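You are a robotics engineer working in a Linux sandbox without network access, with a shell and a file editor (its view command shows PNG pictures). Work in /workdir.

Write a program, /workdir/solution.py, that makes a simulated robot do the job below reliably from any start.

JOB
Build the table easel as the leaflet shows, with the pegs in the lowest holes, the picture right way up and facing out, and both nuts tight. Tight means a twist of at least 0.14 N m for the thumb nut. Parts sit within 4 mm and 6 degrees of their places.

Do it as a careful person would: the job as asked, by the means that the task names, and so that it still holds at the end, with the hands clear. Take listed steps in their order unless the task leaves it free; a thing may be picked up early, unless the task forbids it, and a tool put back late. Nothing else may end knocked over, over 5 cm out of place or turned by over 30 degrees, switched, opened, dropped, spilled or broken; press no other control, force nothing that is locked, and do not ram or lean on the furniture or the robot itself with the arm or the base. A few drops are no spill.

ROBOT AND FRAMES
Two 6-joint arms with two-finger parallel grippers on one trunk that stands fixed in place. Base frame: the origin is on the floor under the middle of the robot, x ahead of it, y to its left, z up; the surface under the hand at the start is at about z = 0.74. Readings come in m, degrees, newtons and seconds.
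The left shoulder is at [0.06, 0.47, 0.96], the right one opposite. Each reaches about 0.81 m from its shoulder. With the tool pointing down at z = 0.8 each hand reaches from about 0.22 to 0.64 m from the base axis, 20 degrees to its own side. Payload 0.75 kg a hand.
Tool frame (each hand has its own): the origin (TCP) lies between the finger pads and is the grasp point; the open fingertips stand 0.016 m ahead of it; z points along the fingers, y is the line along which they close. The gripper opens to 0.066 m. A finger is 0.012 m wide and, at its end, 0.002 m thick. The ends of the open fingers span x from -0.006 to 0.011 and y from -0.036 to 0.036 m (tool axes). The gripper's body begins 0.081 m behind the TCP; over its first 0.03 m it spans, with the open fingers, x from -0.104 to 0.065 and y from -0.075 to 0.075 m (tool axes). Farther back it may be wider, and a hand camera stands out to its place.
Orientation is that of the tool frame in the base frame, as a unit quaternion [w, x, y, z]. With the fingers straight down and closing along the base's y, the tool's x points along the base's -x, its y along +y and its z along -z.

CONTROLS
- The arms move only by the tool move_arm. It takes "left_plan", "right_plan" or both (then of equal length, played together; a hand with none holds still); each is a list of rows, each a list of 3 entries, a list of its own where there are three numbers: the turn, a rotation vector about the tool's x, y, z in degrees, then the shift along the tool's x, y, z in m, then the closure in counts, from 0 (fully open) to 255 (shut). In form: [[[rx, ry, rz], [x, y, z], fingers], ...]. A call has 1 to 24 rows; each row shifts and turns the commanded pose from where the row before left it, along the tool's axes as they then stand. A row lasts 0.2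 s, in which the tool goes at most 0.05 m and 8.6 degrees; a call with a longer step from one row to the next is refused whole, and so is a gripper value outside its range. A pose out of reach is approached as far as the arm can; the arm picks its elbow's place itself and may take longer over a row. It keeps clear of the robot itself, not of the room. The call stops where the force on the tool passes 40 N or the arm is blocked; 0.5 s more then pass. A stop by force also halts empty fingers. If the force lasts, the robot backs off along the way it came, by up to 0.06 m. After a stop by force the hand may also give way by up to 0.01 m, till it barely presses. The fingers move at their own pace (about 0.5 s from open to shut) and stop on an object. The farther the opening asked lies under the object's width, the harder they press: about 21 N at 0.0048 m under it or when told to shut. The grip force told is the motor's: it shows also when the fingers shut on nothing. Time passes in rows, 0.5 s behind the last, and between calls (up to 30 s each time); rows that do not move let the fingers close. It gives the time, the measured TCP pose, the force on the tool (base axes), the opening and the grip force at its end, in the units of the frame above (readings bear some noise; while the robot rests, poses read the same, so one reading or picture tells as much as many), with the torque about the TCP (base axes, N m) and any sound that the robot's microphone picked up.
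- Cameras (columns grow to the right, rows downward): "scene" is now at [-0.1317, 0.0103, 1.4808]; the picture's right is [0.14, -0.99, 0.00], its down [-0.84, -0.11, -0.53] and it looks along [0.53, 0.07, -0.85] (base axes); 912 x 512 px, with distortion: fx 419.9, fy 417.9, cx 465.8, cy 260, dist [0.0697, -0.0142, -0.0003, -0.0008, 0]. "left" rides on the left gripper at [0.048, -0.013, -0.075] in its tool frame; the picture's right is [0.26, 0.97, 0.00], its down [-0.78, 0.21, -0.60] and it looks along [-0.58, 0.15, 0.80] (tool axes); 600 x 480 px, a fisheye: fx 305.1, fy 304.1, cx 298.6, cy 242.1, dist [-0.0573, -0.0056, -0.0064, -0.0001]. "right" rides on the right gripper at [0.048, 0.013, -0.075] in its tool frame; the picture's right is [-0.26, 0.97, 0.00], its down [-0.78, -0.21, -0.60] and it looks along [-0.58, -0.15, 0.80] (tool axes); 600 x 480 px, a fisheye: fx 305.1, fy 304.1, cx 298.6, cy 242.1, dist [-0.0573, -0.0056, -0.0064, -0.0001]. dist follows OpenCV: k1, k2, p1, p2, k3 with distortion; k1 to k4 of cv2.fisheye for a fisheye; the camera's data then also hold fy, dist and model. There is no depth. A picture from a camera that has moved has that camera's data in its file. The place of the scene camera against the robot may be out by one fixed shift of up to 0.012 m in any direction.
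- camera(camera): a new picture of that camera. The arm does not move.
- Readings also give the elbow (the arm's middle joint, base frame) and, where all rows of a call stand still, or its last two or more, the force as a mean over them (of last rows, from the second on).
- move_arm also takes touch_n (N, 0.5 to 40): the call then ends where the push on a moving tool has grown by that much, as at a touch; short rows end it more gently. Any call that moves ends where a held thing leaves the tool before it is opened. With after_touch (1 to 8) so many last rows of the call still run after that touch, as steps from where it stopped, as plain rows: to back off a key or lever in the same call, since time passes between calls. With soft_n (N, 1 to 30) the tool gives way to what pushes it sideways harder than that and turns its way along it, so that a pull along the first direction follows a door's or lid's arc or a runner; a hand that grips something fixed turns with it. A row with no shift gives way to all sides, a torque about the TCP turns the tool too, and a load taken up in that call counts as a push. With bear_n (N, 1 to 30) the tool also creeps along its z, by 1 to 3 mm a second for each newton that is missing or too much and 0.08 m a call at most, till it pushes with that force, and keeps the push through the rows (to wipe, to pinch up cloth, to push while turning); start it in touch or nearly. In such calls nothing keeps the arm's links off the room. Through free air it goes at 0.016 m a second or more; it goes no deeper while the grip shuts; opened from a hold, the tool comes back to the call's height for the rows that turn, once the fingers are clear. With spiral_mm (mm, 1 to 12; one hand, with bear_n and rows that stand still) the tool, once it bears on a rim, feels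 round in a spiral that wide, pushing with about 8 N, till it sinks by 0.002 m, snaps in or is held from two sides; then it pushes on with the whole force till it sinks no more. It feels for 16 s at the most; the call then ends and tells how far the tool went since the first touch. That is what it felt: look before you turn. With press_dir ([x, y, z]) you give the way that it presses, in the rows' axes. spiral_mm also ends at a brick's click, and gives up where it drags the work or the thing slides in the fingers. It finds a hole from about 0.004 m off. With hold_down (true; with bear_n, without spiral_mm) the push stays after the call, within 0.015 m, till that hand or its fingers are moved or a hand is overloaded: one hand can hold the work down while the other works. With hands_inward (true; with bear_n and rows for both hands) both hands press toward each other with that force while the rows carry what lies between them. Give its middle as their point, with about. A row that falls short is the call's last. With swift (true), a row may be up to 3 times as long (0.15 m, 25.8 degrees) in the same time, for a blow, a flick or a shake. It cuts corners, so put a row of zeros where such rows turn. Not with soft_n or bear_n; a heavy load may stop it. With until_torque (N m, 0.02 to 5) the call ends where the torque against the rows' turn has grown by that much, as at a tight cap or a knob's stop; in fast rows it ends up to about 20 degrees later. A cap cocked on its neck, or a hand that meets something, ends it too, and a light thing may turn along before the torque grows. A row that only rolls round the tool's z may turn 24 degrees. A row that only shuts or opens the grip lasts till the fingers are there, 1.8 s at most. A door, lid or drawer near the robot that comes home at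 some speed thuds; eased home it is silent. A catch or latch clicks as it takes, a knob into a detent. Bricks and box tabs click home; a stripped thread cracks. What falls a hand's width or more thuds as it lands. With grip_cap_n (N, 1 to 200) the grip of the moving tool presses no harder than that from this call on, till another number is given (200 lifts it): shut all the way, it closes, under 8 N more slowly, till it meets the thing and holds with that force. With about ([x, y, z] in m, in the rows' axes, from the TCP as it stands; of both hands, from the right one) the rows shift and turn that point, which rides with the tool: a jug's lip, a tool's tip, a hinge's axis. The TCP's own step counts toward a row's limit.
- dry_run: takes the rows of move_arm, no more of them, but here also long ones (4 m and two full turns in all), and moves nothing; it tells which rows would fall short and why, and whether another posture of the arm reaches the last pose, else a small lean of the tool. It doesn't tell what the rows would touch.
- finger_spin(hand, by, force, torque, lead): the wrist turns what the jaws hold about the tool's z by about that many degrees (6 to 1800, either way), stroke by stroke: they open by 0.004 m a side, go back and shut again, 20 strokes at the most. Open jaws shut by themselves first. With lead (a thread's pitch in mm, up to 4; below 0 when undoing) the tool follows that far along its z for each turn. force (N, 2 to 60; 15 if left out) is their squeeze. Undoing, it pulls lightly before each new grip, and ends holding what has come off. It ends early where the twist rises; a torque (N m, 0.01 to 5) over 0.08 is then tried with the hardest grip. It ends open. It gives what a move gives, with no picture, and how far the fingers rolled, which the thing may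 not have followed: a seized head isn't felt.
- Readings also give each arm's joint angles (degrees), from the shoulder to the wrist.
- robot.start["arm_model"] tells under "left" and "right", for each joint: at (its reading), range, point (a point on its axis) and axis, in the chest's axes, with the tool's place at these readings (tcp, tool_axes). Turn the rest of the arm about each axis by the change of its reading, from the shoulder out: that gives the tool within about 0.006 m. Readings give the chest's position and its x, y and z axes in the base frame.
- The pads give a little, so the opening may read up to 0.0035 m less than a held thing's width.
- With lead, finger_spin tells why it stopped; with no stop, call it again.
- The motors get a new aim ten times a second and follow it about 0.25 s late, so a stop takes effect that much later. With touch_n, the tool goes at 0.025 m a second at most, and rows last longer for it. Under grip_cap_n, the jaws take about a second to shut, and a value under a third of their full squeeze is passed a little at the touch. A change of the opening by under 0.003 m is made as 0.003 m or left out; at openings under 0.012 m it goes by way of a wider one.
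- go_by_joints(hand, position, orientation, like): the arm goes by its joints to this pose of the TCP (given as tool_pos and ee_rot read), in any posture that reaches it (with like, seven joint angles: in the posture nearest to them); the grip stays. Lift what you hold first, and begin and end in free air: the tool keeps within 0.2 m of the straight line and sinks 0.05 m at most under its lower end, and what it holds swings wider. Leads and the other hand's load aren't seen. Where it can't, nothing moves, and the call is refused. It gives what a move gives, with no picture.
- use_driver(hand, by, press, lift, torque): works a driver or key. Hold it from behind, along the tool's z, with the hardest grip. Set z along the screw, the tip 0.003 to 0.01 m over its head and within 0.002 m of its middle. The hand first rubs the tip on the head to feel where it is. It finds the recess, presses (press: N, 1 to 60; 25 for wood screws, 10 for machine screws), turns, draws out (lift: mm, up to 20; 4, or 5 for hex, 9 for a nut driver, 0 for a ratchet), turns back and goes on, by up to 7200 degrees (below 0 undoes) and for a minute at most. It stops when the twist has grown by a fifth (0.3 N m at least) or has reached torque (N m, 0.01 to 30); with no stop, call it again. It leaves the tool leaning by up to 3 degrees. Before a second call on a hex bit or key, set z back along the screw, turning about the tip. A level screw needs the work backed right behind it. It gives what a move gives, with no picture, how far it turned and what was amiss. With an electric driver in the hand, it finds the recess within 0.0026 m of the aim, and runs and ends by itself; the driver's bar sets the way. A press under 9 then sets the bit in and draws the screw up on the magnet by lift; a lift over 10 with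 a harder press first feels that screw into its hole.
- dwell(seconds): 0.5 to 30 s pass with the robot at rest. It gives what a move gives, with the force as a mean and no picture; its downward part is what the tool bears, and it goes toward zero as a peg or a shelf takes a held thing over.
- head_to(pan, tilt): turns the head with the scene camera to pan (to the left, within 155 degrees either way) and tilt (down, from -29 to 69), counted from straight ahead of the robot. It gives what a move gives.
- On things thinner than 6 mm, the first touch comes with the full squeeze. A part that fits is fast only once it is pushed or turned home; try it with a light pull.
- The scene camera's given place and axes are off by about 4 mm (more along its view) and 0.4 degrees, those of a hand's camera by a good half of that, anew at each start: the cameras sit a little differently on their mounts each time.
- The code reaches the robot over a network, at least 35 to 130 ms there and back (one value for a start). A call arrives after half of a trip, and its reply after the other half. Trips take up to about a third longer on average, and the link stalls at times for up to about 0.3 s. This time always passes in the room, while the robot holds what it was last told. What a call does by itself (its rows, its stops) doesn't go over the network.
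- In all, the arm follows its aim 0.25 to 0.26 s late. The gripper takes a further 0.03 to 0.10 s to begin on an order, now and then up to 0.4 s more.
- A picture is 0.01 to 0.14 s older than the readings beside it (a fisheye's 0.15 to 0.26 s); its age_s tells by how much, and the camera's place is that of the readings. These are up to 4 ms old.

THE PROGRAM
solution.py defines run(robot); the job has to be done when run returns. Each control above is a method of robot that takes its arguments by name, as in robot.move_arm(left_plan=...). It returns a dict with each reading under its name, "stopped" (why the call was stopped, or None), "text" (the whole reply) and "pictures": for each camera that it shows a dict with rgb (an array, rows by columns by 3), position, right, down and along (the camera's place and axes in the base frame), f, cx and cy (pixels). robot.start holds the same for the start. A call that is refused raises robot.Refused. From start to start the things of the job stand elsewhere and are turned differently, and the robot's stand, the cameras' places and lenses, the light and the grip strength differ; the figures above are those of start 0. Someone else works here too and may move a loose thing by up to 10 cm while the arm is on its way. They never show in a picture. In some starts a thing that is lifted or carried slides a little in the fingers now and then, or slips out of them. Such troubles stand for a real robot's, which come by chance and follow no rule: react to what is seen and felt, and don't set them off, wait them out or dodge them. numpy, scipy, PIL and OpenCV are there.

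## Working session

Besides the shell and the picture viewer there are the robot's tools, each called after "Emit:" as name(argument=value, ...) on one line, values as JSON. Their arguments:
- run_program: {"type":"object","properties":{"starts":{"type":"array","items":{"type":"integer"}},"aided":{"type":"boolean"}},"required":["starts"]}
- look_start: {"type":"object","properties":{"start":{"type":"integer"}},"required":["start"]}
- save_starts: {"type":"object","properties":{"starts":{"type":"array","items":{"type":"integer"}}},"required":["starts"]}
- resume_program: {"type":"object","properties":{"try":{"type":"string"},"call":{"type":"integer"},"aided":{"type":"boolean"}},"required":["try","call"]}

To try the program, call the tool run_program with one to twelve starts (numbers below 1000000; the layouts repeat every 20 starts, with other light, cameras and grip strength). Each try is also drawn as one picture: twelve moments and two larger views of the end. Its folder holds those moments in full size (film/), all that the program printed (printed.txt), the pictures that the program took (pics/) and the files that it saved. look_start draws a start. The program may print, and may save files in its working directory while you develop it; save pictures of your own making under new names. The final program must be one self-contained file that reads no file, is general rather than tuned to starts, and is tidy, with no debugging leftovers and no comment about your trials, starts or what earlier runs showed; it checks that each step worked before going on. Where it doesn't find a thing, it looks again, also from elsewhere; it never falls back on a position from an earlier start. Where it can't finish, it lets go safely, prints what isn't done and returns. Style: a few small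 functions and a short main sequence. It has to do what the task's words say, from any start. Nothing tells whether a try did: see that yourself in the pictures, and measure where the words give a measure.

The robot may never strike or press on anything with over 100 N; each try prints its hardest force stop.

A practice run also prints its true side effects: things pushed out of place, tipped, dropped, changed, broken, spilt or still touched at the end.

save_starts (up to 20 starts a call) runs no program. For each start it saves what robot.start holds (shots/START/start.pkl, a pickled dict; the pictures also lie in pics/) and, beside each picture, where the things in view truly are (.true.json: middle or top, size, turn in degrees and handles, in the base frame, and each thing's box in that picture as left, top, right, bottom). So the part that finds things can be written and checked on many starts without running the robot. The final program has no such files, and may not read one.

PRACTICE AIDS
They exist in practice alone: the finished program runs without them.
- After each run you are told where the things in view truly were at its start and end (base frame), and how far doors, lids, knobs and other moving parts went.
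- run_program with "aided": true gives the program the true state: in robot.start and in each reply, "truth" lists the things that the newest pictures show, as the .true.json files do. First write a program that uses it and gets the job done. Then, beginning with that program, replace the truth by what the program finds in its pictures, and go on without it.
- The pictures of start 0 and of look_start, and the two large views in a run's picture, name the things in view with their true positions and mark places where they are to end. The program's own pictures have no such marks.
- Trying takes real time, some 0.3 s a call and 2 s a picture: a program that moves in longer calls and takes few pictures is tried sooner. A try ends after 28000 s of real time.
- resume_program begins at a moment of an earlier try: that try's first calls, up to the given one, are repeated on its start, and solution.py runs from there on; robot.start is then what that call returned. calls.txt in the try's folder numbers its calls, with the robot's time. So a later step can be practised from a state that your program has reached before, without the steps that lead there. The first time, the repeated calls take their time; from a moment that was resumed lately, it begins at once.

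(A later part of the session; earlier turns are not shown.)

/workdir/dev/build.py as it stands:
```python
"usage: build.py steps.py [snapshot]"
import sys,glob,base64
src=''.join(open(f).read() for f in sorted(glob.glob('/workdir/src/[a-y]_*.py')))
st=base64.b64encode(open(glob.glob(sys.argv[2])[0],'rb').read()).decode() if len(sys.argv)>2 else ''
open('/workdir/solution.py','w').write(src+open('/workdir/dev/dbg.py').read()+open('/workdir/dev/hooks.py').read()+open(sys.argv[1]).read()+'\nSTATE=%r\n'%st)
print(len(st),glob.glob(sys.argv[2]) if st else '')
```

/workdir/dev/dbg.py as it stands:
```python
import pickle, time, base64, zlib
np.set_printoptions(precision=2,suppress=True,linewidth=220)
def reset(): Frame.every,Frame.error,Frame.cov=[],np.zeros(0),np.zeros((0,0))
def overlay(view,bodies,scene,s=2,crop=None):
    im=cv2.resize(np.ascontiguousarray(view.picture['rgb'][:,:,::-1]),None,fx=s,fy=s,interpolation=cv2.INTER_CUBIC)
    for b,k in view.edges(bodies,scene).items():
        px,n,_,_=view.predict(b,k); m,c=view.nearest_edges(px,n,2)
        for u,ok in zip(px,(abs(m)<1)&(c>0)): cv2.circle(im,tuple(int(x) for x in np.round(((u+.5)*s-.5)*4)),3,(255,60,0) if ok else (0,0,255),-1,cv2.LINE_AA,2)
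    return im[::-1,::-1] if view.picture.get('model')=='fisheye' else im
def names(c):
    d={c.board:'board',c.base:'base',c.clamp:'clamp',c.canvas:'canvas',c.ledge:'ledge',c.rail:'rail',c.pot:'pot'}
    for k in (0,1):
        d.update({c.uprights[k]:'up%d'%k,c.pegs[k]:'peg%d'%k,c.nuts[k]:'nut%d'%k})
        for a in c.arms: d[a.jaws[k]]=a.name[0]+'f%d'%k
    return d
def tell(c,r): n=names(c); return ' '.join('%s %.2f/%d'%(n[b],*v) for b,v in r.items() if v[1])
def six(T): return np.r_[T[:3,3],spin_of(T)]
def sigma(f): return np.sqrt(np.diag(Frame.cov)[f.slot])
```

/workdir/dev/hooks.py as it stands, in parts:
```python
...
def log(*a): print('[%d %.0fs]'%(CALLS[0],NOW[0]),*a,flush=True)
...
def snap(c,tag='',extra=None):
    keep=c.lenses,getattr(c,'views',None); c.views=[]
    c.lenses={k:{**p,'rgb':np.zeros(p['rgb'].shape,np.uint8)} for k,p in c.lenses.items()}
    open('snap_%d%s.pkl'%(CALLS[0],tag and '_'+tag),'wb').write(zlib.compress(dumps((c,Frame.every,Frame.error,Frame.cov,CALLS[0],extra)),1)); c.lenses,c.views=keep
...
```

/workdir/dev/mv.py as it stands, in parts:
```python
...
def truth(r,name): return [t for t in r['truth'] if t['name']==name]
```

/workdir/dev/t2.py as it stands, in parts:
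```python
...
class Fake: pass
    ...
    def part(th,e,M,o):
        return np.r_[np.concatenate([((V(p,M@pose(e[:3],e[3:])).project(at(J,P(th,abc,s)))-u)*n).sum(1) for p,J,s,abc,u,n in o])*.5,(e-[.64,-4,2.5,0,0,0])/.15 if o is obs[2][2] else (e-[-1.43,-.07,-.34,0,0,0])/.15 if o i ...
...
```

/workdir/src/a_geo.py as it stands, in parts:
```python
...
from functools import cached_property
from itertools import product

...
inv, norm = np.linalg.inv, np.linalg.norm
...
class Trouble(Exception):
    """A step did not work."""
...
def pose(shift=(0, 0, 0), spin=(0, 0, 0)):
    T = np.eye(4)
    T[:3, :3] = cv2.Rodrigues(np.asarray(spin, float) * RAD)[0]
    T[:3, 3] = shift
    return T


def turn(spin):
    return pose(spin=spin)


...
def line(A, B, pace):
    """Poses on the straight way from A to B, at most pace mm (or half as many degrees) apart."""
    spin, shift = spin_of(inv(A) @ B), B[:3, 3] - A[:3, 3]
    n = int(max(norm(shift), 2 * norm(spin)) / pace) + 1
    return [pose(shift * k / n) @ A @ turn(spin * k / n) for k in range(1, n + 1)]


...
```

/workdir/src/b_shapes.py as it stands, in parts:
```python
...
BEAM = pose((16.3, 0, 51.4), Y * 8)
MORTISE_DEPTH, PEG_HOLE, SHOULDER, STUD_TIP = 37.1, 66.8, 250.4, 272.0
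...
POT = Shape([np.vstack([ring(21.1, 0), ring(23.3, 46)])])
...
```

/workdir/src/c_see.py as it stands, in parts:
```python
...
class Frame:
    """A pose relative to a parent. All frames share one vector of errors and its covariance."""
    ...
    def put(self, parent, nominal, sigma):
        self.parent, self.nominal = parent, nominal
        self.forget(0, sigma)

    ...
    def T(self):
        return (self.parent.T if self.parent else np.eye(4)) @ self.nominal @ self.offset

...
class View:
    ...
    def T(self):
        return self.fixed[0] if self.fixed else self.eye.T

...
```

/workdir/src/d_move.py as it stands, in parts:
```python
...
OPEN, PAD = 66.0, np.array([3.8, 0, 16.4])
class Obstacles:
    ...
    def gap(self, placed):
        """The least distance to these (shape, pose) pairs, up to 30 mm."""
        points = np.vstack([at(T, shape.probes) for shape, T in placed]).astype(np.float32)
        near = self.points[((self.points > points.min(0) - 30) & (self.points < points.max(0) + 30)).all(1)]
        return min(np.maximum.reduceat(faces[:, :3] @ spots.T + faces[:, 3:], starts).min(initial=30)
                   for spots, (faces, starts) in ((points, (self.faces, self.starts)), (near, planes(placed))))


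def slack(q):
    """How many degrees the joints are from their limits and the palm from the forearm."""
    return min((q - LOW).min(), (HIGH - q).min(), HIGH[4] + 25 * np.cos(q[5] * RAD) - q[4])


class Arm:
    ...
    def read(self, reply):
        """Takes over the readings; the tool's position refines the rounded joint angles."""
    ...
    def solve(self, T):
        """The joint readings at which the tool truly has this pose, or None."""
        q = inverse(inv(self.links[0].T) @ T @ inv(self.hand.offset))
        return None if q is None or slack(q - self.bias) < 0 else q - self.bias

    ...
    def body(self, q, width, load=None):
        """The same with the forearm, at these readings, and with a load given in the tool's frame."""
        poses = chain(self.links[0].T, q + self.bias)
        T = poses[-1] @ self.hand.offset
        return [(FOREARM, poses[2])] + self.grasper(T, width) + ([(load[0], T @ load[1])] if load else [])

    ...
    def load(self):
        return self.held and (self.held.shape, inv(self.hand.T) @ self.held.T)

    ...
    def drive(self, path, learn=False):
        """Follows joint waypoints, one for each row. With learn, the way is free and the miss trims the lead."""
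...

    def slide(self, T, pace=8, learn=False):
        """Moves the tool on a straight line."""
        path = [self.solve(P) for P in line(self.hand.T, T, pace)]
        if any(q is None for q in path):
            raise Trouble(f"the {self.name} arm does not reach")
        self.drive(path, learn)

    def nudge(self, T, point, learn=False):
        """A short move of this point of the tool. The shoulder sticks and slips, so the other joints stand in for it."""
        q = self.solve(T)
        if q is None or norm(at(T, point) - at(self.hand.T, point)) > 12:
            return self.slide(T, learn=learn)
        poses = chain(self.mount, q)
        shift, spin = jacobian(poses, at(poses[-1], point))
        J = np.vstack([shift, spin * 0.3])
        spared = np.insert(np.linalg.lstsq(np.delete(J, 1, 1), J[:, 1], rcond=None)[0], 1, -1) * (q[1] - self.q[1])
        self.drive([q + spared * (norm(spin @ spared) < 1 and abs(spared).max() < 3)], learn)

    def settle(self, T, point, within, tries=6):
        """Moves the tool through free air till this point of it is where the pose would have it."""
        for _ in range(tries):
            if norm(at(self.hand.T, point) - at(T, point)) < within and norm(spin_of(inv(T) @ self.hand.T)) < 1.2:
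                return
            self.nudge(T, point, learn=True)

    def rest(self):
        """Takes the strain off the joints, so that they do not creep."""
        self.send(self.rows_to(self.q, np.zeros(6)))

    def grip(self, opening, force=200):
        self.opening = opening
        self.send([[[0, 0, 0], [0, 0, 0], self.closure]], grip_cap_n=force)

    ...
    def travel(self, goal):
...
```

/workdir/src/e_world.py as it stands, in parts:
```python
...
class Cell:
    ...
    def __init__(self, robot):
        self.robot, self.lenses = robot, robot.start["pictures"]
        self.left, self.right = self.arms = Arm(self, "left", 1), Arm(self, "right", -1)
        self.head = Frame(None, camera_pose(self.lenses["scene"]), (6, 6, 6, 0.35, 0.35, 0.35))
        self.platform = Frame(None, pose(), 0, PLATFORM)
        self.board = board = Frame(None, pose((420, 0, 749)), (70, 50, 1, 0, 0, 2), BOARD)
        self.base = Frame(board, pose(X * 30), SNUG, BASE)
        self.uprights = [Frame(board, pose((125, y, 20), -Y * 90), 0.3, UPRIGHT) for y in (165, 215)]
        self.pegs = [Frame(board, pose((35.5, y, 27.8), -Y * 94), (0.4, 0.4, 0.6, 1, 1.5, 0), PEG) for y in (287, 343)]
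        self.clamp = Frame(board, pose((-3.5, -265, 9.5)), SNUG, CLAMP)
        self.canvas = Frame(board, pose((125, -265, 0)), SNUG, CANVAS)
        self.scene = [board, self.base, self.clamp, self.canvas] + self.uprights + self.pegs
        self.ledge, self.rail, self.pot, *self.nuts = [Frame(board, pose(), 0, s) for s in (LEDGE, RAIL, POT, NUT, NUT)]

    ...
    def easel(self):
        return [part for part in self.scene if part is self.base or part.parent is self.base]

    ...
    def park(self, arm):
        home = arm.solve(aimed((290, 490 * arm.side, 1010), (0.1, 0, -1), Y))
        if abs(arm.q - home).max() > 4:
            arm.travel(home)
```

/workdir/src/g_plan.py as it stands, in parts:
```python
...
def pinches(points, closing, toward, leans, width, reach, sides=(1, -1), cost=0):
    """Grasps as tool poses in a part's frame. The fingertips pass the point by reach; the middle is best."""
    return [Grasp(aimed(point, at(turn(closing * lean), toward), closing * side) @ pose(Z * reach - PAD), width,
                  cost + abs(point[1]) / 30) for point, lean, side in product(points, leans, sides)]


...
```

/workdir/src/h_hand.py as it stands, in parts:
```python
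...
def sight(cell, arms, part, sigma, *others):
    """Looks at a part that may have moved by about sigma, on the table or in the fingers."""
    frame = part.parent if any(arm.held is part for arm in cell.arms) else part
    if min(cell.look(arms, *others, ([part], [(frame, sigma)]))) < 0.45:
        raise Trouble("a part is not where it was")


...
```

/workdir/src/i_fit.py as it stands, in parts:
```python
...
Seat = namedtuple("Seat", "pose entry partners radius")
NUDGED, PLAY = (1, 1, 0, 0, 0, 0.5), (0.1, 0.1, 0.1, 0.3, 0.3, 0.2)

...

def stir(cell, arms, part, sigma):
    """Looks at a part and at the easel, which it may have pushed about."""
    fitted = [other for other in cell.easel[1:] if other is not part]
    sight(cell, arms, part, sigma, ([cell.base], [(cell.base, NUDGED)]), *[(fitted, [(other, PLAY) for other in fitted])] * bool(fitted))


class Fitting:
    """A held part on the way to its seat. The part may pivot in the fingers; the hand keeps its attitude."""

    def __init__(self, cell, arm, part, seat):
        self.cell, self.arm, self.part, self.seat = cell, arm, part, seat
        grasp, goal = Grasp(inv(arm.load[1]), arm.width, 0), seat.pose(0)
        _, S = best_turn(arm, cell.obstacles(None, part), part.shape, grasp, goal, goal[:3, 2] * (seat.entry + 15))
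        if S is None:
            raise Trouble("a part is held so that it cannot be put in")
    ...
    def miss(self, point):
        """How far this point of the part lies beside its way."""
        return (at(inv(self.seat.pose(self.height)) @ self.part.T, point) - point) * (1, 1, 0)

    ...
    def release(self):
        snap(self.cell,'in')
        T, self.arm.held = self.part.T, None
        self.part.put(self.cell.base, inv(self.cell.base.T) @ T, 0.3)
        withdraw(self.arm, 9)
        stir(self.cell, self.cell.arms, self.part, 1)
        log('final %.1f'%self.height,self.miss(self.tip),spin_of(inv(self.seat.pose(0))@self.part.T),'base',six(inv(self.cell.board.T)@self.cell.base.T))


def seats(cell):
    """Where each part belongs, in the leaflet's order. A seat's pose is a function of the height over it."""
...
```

View /workdir/runs/020_start5/look_0799.jpg

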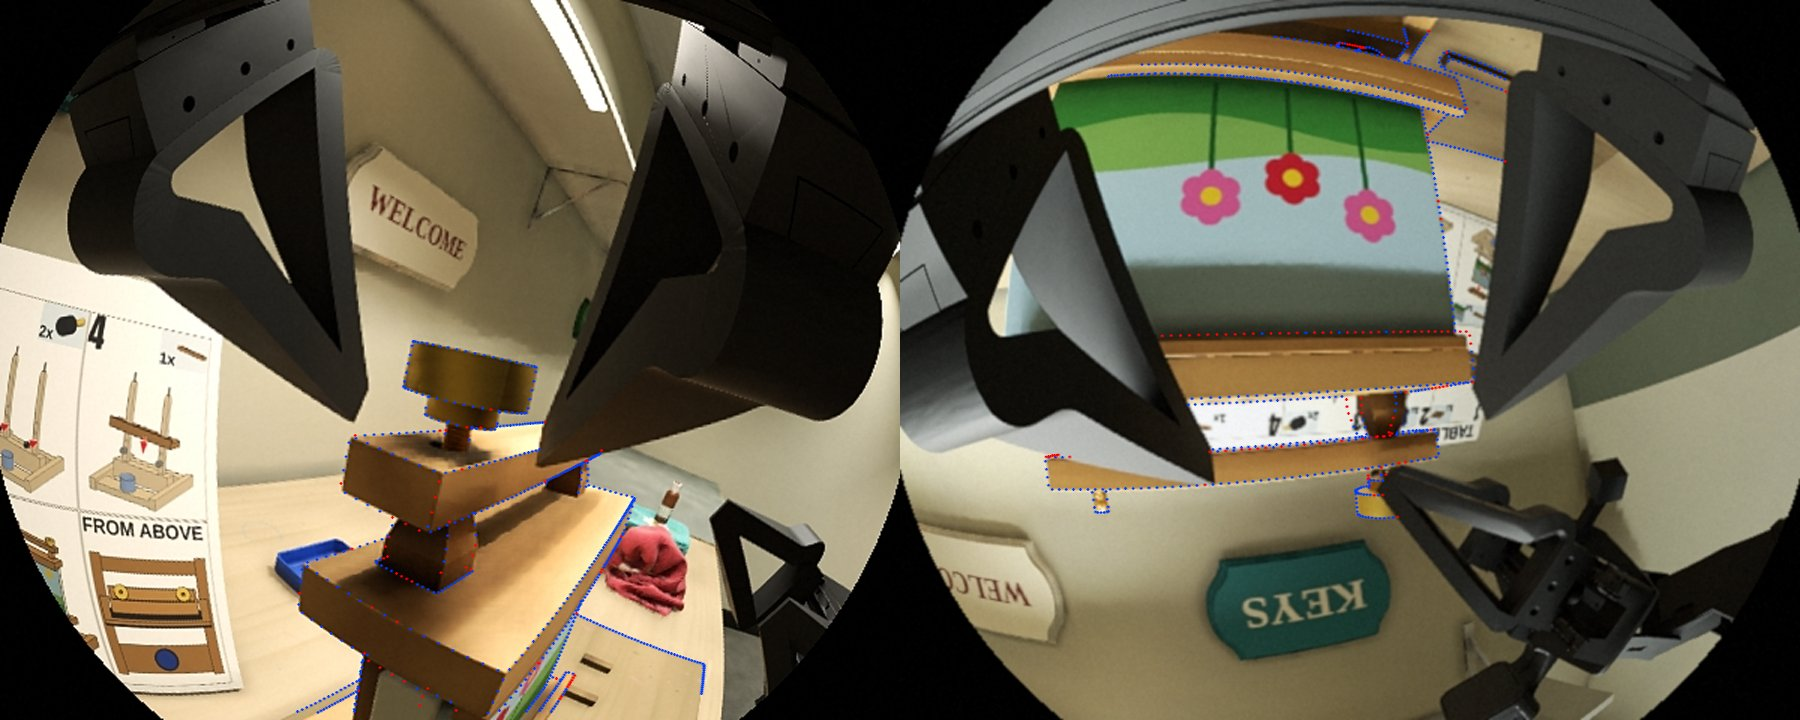

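```bash
cd /workdir; python - <<'E'
p='src/a_geo.py'; s=open(p).read()
s=s.replace("from itertools import product","from itertools import groupby, product")
open(p,'w').write(s)

p='src/e_world.py'; s=open(p).read()
s=s.replace("""        self.uprights = [""","""        self.stand = Frame(self.base, BEAM @ pose(-Z * MORTISE_DEPTH))
        self.uprights = [""")
s=s.replace("""        return [part for part in self.scene if part is self.base or part.parent is self.base]""","""        return [part for part in self.scene if part.parent in (self.base, self.stand)]""")
open(p,'w').write(s)

p='src/i_fit.py'; s=open(p).read()
s=s.replace("NUDGED, PLAY = (1, 1, 0, 0, 0, 0.5), (0.1, 0.1, 0.1, 0.3, 0.3, 0.2)","NUDGED, ROCKED, PLAY = (1, 1, 0, 0, 0, 0.5), (0, 0, 0.1, 0.2, 0.25, 0.3), (0.15, 0.15, 0.1, 0.1, 0.1, 0.1)")
a=s.index('def stir('); b=s.index('class Fitting')
s=s[:a]+'''def stir(cell, arms, part, sigma):
    """Looks at a part and at the easel, which it may have pushed about."""
    fitted = [other for other in cell.easel if other is not part]
    groups = [([cell.base], [(cell.base, NUDGED)]), (fitted, [(cell.stand, ROCKED)] + [(other, PLAY) for other in fitted])]
    sight(cell, arms, part, sigma, *groups[:1 + bool(fitted)])


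'''+s[b:]
s=s.replace("""        self.part.put(self.cell.base, inv(self.cell.base.T) @ T, 0.3)
        withdraw""","""        bearer = self.cell.base if self.part.shape is POT else self.cell.stand
        self.part.put(bearer, inv(bearer.T) @ T, 0.3)
        self.arm.rest()
        withdraw""")
open(p,'w').write(s)
open('src/j_nut.py','w').write('''

# ---------------------------------------------------------------- tightening

TWISTS = pinches([Z * 12], Y, -Z, range(24, 73, 6), 27.5, 5.5)


def widest_swing(cell, nut):
    """The arm that can swing farthest round the nut, and its tool poses in the nut's frame, clockwise."""
    obstacles, swings = cell.obstacles(None, nut), []

    def free(arm, T):
        postures = [arm.solve(nut.T @ pose(Z * height) @ T) for height in (4, -7)]
        return all(q is not None and slack(q) > 4 for q in postures) and obstacles.gap(arm.body(postures[1], 42)[:3]) > 8

    for arm, grasp in product(cell.arms, TWISTS):
        flagged = [(free(arm, T), T) for T in (turn(-Z * angle) @ grasp.T for angle in range(0, 360, 5))]
        swings += [(arm, [T for _, T in run][:25]) for ok, run in groupby(flagged * 2, key=lambda f: f[0]) if ok]
    return max(swings, key=lambda swing: len(swing[1]), default=(None, []))


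def stroke(cell, arm, nut, swing, force):
    """Grips the nut, turns it through the swing, lets go and swings back."""
    stir(cell, [arm], nut, (0.3, 0.3, 0.4, 0.1, 0.1, 0))
    arm.settle(nut.T @ swing[0], PAD, 1.2, 4)
    arm.rest()
    arm.grip(0, force)
    w=arm.width
    arm.follow([nut.T @ T for T in swing[1:]])
    log('stroke',force,'w %.1f %.1f'%(w,arm.width),'err',(inv(nut.T)@arm.hand.T@inv(swing[-1]))[:3,3],cell.robot.last[arm.name+'_wrist_torque'],cell.robot.last[arm.name+'_contact_force'])
    arm.rest()
    arm.grip(42)
    arm.follow([nut.T @ T for T in swing[-2::-1]])
''')
p='src/d_move.py'; s=open(p).read()
a=s.index('    def slide('); b=s.index('    def nudge(')
s=s[:a]+'''    def follow(self, poses, learn=False):
        path = [self.solve(T) for T in poses]
        if any(q is None for q in path):
            raise Trouble(f"the {self.name} arm does not reach")
        self.drive(path, learn)

    def slide(self, T, pace=8, learn=False):
        self.follow(line(self.hand.T, T, pace), learn)

'''+s[b:]
open(p,'w').write(s)
E
cat > dev/s9.py <<'E'
def tr(c):
    t=c.robot.truth['left']
    return [(x['name'][-4:],(np.array(x['centre'])*1000).round().astype(int).tolist(),x['yaw'],x['tilt']) for x in (t['things'] if isinstance(t,dict) else t) if x['name'] in('thumb nut',) and x['centre'][2]>.9]
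def steps(cell):
    c=cell; c.stand=Frame(c.base, BEAM @ pose(-Z * MORTISE_DEPTH))
    for p in c.scene:
        if p.parent is c.base and p is not c.pot: p.put(c.stand,inv(c.stand.T)@p.T,(.3,.3,.3,.1,.1,.1))
    arm,nut=cell.left,cell.nuts[1]; seat=seats(cell)[nut]
    f=Fitting(cell,arm,nut,seat); f.attitude=inv(arm.load[1]); f.release()
    nut.put(c.stand,inv(c.stand.T)@seat.pose(f.height),(.5,.5,.5,.1,.1,0))
    c.park(c.right)
    arm,swing=widest_swing(c,nut); log(arm.name,len(swing),swing[0][:3,2])
    arm.grip(42); arm.travel(arm.solve(nut.T@swing[0]@pose(-Z*30))); stir(c,[arm],nut,.5); arm.slide(nut.T@swing[0])
    snap(c,'ready',(swing,))
    for k in range(34):
        stroke(c,arm,nut,swing,8); log(k,'h %.2f'%f.height,f.miss(f.tip),'base',six(inv(c.board.T)@c.base.T)[[0,1,5]],Frame.error[c.stand.slot][2:],tr(c))
        if f.height<.8: break
    snap(c,'low',(swing,))
E
cd dev; ls ../runs/020_start5/snap*; grep -n "" ../runs/020_start5/calls.txt | tail -22 | cut -c1-120
```

```text
../runs/020_start5/snap_779_a.pkl
../runs/020_start5/snap_794_b.pkl
../runs/020_start5/snap_799_end.pkl
778:778 1165.5 s move_arm
779:779 1166.4 s move_arm
780:780 1167.2 s move_arm
781:781 1168.0 s move_arm
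782:782 1168.8 s move_arm
783:783 1168.9 s camera
784:784 1168.9 s camera
785:785 1170.8 s move_arm
786:786 1171.5 s move_arm
787:787 1172.3 s move_arm
788:788 1172.4 s camera
789:789 1172.5 s camera
790:790 1177.3 s move_arm
791:791 1178.1 s move_arm
792:792 1178.9 s move_arm
793:793 1179.0 s camera
794:794 1179.0 s camera
795:795 1181.9 s move_arm
796:796 1182.6 s move_arm
797:797 1183.4 s move_arm
798:798 1183.5 s camera
799:799 1183.6 s camera
```

```bash
cd /workdir/dev; python build.py s9.py '../runs/020_start5/snap_779_a.pkl'; sed -i 's/f=Fitting(cell,arm,nut,seat); f.attitude=inv(arm.load\[1\]); f.release()/f=Fitting(cell,arm,nut,seat); f.move(4,f.tip); f.look(); f.release()/' s9.py; python build.py s9.py '../runs/020_start5/snap_779_a.pkl'
```

```text
443232 ['../runs/020_start5/snap_779_a.pkl']
443232 ['../runs/020_start5/snap_779_a.pkl']
```

Emit:
resume_program(try="020_start5", call=779, aided=true)

```text
start 5: the program ran to its end; ended at 1471 s after 197 calls; force stops 0; side effects: easel head is still touched; picture: runs/021_start5/film.png
truly, at the start (base frame, m): easel upright middle [0.478, 0.115, 0.769], turned -90.0 degrees; ledge peg middle [0.528, 0.293, 0.777], turned -90.0 degrees; easel upright middle [0.478, 0.165, 0.769], turned -90.0 degrees; ledge peg middle [0.528, 0.237, 0.777], turned -90.0 degrees; canvas ledge middle [0.393, -0.315, 0.761], turned -90.0 degrees; flower canvas middle [0.614, -0.315, 0.812], turned -90.0 degrees; canvas clamp bar middle [0.477, -0.315, 0.762], turned -90.0 degrees; easel head rail middle [0.549, -0.315, 0.764], turned -90.0 degrees; blue dipper pot middle [0.563, 0.367, 0.768], turned 116.0 degrees; thumb nut middle [0.361, 0.212, 0.756], turned 100.0 degrees; thumb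 nut middle [0.472, 0.294, 0.756], turned -156.0 degrees; easel base middle [0.519, -0.05, 0.776], turned -90.0 degrees; easel work board middle [0.489, -0.05, 0.764], turned -90.0 degrees
truly, at the end (base frame, m): easel upright middle [0.554, -0.112, 0.897], turned -90.0 degrees; easel upright middle [0.554, 0.007, 0.897], turned 90.0 degrees; canvas ledge middle [0.537, -0.052, 0.85], turned -90.0 degrees; flower canvas middle [0.541, -0.054, 0.917], turned -90.0 degrees; canvas clamp bar middle [0.559, -0.053, 0.983], turned -90.0 degrees; easel head rail middle [0.574, -0.053, 1.016], turned 90.0 degrees; blue dipper pot middle [0.443, -0.053, 0.779], turned 99.0 degrees; thumb nut middle [0.361, 0.212, 0.756], turned 100.0 degrees; thumb nut middle [0.575, 0.006, 1.032], turned -148.0 degrees; easel base middle [0.522, -0.052, 0.776], turned -90.0 degrees; easel work board middle [0.489, -0.05, 0.764], turned -90.0 degrees; easel leaflet middle [0.827, 0.133, 0.873], turned -102.0 degrees; painted red t-shirt middle [0.477, -0.666, 0.772], its own corners (two of the hem, then the upper outer ends) [[0.398, -0.67, 0.741], [0.47, -0.662, 0.741], [0.526, -0.764, 0.741], [0.422, -0.589, 0.741]], the middle of its top edge [0.561, -0.688, 0.745], 21% lying open; blue tray middle [0.749, -0.235, 0.752], turned -90.0 degrees
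, -0.1, 0.16] [-14.6, 5.7, 0.3]
[915 1378s] 9 h 4.33 [-0.69  0.03  0.  ] base [34.36 -3.73  0.4 ] [ 0.18 -0.17  0.41 -0.45] [(' nut', [575, 7, 1033], -106.0, 9)]
[917 1379s] look ['l'] base 0.60 easel 0.86 nut1 0.84
[923 1389s] stroke 8 w 27.0 26.6 err [ 1.58 -0.05 -2.82] [-0.1, -0.07, 0.19] [-14.3, 6.3, 1.1]
[926 1395s] 10 h 3.79 [-0.25  0.1   0.  ] base [34.67 -2.87  0.5 ] [ 0.55 -0.1   0.3  -0.41] [(' nut', [575, 8, 1033], 166.0, 9)]
[928 1396s] look ['l'] base 0.60 easel 0.91 nut1 0.88
[935 1407s] stroke 8 w 27.0 27.4 err [ 1.93 -0.74 -8.33] [-0.13, -0.11, 0.1] [-14.2, 6.6, -3.2]
[938 1413s] 11 h 3.39 [-0.39 -0.06  0.  ] base [34.31 -3.29  0.55] [ 0.43 -0.    0.46 -0.34] [(' nut', [575, 7, 1033], 80.0, 9)]
[940 1414s] look ['l'] base 0.60 easel 0.90 nut1 0.86
[947 1426s] stroke 8 w 0.0 0.0 err [0.95 1.3  6.85] [-0.04, -0.17, 0.18] [-11.3, 5.1, 3.9]
[950 1433s] 12 h 3.37 [-0.26 -0.09  0.  ] base [35.1  -2.85  0.19] [ 0.9  -0.12 -0.03 -0.48] [(' nut', [575, 8, 1033], -5.0, 9)]
[952 1433s] look ['l'] base 0.60 easel 0.90 nut1 0.88
[959 1444s] stroke 8 w 27.4 25.5 err [0.98 0.89 2.63] [-0.1, -0.12, 0.17] [-13.2, 6.7, 2.4]
[962 1451s] 13 h 3.11 [ 0.15 -0.04  0.  ] base [35.41 -4.17  0.38] [ 0.7  -0.21  0.17 -0.42] [(' nut', [575, 8, 1033], -38.0, 9)]
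[964 1451s] look ['l'] base 0.60 easel 0.90 nut1 0.91
[971 1464s] stroke 8 w 0.0 0.0 err [1.12 0.33 6.59] [-0.06, -0.04, 0.22] [-5.0, 2.3, 5.9]
[974 1470s] 14 h 3.26 [ 0.03 -0.05  0.  ] base [35.94 -4.66  0.25] [ 0.91 -0.03  0.09 -0.42] [(' nut', [575, 5, 1033], -107.0, 9)]
[976 1471s] look ['l'] base 0.60 easel 0.92 nut1 0.85

         ~~~~~^^^
  File "solution.py", line 1286, in steps
    stroke(c,arm,nut,swing,8); log(k,'h %.2f'%f.height,f.miss(f.tip),'base',six(inv(c.board.T)@c.base.T)[[0,1,5]],Frame.error[c.stand.slot][2:],tr(c))
    ~~~~~~^^^^^^^^^^^^^^^^^^^
  File "solution.py", line 1185, in stroke
    arm.settle(nut.T @ swing[0], PAD, 1.2, 4)
    ~~~~~~~~~~^^^^^^^^^^^^^^^^^^^^^^^^^^^^^^^
  File "solution.py", line 587, in settle
    self.nudge(T, point, learn=True)
    ~~~~~~~~~~^^^^^^^^^^^^^^^^^^^^^^
  File "solution.py", line 575, in nudge
    return self.slide(T, learn=learn)
           ~~~~~~~~~~^^^^^^^^^^^^^^^^
  File "solution.py", line 569, in slide
    self.follow(line(self.hand.T, T, pace), learn)
    ~~~~~~~~~~~^^^^^^^^^^^^^^^^^^^^^^^^^^^^^^^^^^^
  File "solution.py", line 565, in follow
    raise Trouble(f"the {self.name} arm does not reach")
<run_path>.Trouble: the left arm does not reach
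```

```bash
cd /workdir; cat runs/021_start5/printed.txt | cut -c1-220 | head -130
```

```text
[784 1169s] look ['l', 'r'] base 0.83 easel 0.80 nut1 0.85
[784 1169s]    seen 6.5 [0.14 0.2 ] [0.01 0.11 0.56] base [33.87 -2.44  0.36]
[791 1176s] look ['l', 'r'] base 0.81 easel 0.78 nut1 0.94
[791 1176s] final 6.5 [0.11 0.09 0.  ] [-0.07  0.17  0.52] base [33.95 -2.57  0.13 -0.01  0.02  0.49]
[794 1187s] left 18 [ 0.91  0.   -0.41]
[800 1197s] look ['l'] base 0.60 easel 0.89 nut1 0.94
[803 1200s] look ['l'] base 0.60 easel 0.89 nut1 0.83
[810 1212s] stroke 8 w 25.8 25.5 err [ 1.21 -1.47 -4.33] [-0.06, -0.12, 0.21] [-13.7, 5.9, 1.8]
[813 1218s] 0 h 6.11 [-0.04  0.14 -0.  ] base [34.88 -3.03  0.43] [-0.04 -0.18  0.15 -0.46] [(' nut', [575, 10, 1035], -115.0, 9)]
[815 1218s] look ['l'] base 0.60 easel 0.91 nut1 0.88
[822 1229s] stroke 8 w 26.2 25.8 err [-1.1  -0.1  -3.12] [0.01, -0.09, 0.18] [-11.8, 5.4, 0.7]
[825 1236s] 1 h 5.86 [-0.64  0.07  0.  ] base [36.16 -2.88  0.47] [-0.07 -0.18  0.3  -0.46] [(' nut', [575, 8, 1035], 163.0, 9)]
[827 1237s] look ['l'] base 0.60 easel 0.90 nut1 0.89
[834 1250s] stroke 8 w 0.0 0.0 err [-0.59  0.54  8.11] [-0.06, -0.11, 0.21] [-11.2, 5.0, 4.2]
[837 1256s] 2 h 5.65 [-1.01  0.02  0.  ] base [35.26 -2.68  0.52] [-0.07 -0.19  0.33 -0.45] [(' nut', [575, 9, 1035], 73.0, 9)]
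[839 1257s] look ['l'] base 0.60 easel 0.81 nut1 0.88
[846 1268s] stroke 8 w 26.6 26.6 err [ 0.86 -0.31 -9.73] [0.01, -0.11, 0.16] [-14.8, 5.7, -0.8]
[849 1274s] 3 h 5.60 [-0.97 -0.04  0.  ] base [34.43 -3.21  0.42] [-0.07 -0.2   0.4  -0.44] [(' nut', [575, 8, 1035], 38.0, 9)]
[851 1275s] look ['l'] base 0.60 easel 0.92 nut1 0.91
[857 1285s] stroke 8 w 27.4 27.4 err [ 0.49 -1.91 -5.92] [-0.12, -0.16, 0.15] [-14.0, 6.0, -0.2]
[860 1291s] 4 h 5.57 [-1.07  0.09  0.  ] base [33.07 -2.49  0.29] [-0.4  -0.37  0.85 -0.58] [(' nut', [575, 10, 1035], -49.0, 9)]
[862 1292s] look ['l'] base 0.60 easel 0.89 nut1 0.93
[869 1303s] stroke 8 w 27.4 27.4 err [1.13 0.51 0.19] [-0.04, -0.07, 0.19] [-4.2, 1.5, 3.2]
[872 1309s] 5 h 5.23 [-1.45 -0.03  0.  ] base [33.44 -2.44  0.3 ] [-0.15 -0.23  0.56 -0.52] [(' nut', [575, 8, 1034], -133.0, 9)]
[874 1310s] look ['l'] base 0.60 easel 0.83 nut1 0.88
[881 1320s] stroke 8 w 27.4 25.5 err [ 0.43 -1.88 -7.58] [-0.06, -0.09, 0.2] [-12.9, 5.3, 0.9]
[884 1327s] 6 h 4.76 [-1.22 -0.18 -0.  ] base [33.8  -3.83  0.23] [-0.46 -0.19  0.74 -0.52] [(' nut', [575, 7, 1034], 144.0, 9)]
[886 1328s] look ['l'] base 0.60 easel 0.91 nut1 0.85
[893 1339s] stroke 8 w 26.2 25.5 err [ 1.13  0.47 -1.38] [-0.15, -0.14, 0.23] [-13.7, 6.2, 1.7]
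[896 1345s] 7 h 4.70 [-0.97 -0.06 -0.  ] base [33.58 -3.29  0.41] [-0.06 -0.21  0.55 -0.45] [(' nut', [575, 8, 1034], 72.0, 9)]
[898 1346s] look ['l'] base 0.60 easel 0.91 nut1 0.86
[903 1356s] stroke 8 w 25.5 25.5 err [1.03 0.21 0.92] [-0.08, -0.12, 0.24] [-13.8, 6.2, 3.3]
[906 1362s] 8 h 4.43 [-0.79  0.01 -0.  ] base [33.93 -3.23  0.46] [-0.06 -0.14  0.52 -0.41] [(' nut', [575, 8, 1034], -17.0, 9)]
[908 1363s] look ['l'] base 0.60 easel 0.92 nut1 0.87
[912 1372s] stroke 8 w 25.8 25.8 err [ 1.83 -1.4  -9.1 ] [-0.06, -0.1, 0.16] [-14.6, 5.7, 0.3]
[915 1378s] 9 h 4.33 [-0.69  0.03  0.  ] base [34.36 -3.73  0.4 ] [ 0.18 -0.17  0.41 -0.45] [(' nut', [575, 7, 1033], -106.0, 9)]
[917 1379s] look ['l'] base 0.60 easel 0.86 nut1 0.84
[923 1389s] stroke 8 w 27.0 26.6 err [ 1.58 -0.05 -2.82] [-0.1, -0.07, 0.19] [-14.3, 6.3, 1.1]
[926 1395s] 10 h 3.79 [-0.25  0.1   0.  ] base [34.67 -2.87  0.5 ] [ 0.55 -0.1   0.3  -0.41] [(' nut', [575, 8, 1033], 166.0, 9)]
[928 1396s] look ['l'] base 0.60 easel 0.91 nut1 0.88
[935 1407s] stroke 8 w 27.0 27.4 err [ 1.93 -0.74 -8.33] [-0.13, -0.11, 0.1] [-14.2, 6.6, -3.2]
[938 1413s] 11 h 3.39 [-0.39 -0.06  0.  ] base [34.31 -3.29  0.55] [ 0.43 -0.    0.46 -0.34] [(' nut', [575, 7, 1033], 80.0, 9)]
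[940 1414s] look ['l'] base 0.60 easel 0.90 nut1 0.86
[947 1426s] stroke 8 w 0.0 0.0 err [0.95 1.3  6.85] [-0.04, -0.17, 0.18] [-11.3, 5.1, 3.9]
[950 1433s] 12 h 3.37 [-0.26 -0.09  0.  ] base [35.1  -2.85  0.19] [ 0.9  -0.12 -0.03 -0.48] [(' nut', [575, 8, 1033], -5.0, 9)]
[952 1433s] look ['l'] base 0.60 easel 0.90 nut1 0.88
[959 1444s] stroke 8 w 27.4 25.5 err [0.98 0.89 2.63] [-0.1, -0.12, 0.17] [-13.2, 6.7, 2.4]
[962 1451s] 13 h 3.11 [ 0.15 -0.04  0.  ] base [35.41 -4.17  0.38] [ 0.7  -0.21  0.17 -0.42] [(' nut', [575, 8, 1033], -38.0, 9)]
[964 1451s] look ['l'] base 0.60 easel 0.90 nut1 0.91
[971 1464s] stroke 8 w 0.0 0.0 err [1.12 0.33 6.59] [-0.06, -0.04, 0.22] [-5.0, 2.3, 5.9]
[974 1470s] 14 h 3.26 [ 0.03 -0.05  0.  ] base [35.94 -4.66  0.25] [ 0.91 -0.03  0.09 -0.42] [(' nut', [575, 5, 1033], -107.0, 9)]
[976 1471s] look ['l'] base 0.60 easel 0.92 nut1 0.85

         ~~~~~^^^
  File "solution.py", line 1286, in steps
    stroke(c,arm,nut,swing,8); log(k,'h %.2f'%f.height,f.miss(f.tip),'base',six(inv(c.board.T)@c.base.T)[[0,1,5]],Frame.error[c.stand.slot][2:],tr(c))
    ~~~~~~^^^^^^^^^^^^^^^^^^^
  File "solution.py", line 1185, in stroke
    arm.settle(nut.T @ swing[0], PAD, 1.2, 4)
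    ~~~~~~~~~~^^^^^^^^^^^^^^^^^^^^^^^^^^^^^^^
  File "solution.py", line 587, in settle
    self.nudge(T, point, learn=True)
    ~~~~~~~~~~^^^^^^^^^^^^^^^^^^^^^^
  File "solution.py", line 575, in nudge
    return self.slide(T, learn=learn)
           ~~~~~~~~~~^^^^^^^^^^^^^^^^
  File "solution.py", line 569, in slide
    self.follow(line(self.hand.T, T, pace), learn)
    ~~~~~~~~~~~^^^^^^^^^^^^^^^^^^^^^^^^^^^^^^^^^^^
  File "solution.py", line 565, in follow
    raise Trouble(f"the {self.name} arm does not reach")
<run_path>.Trouble: the left arm does not reach
```

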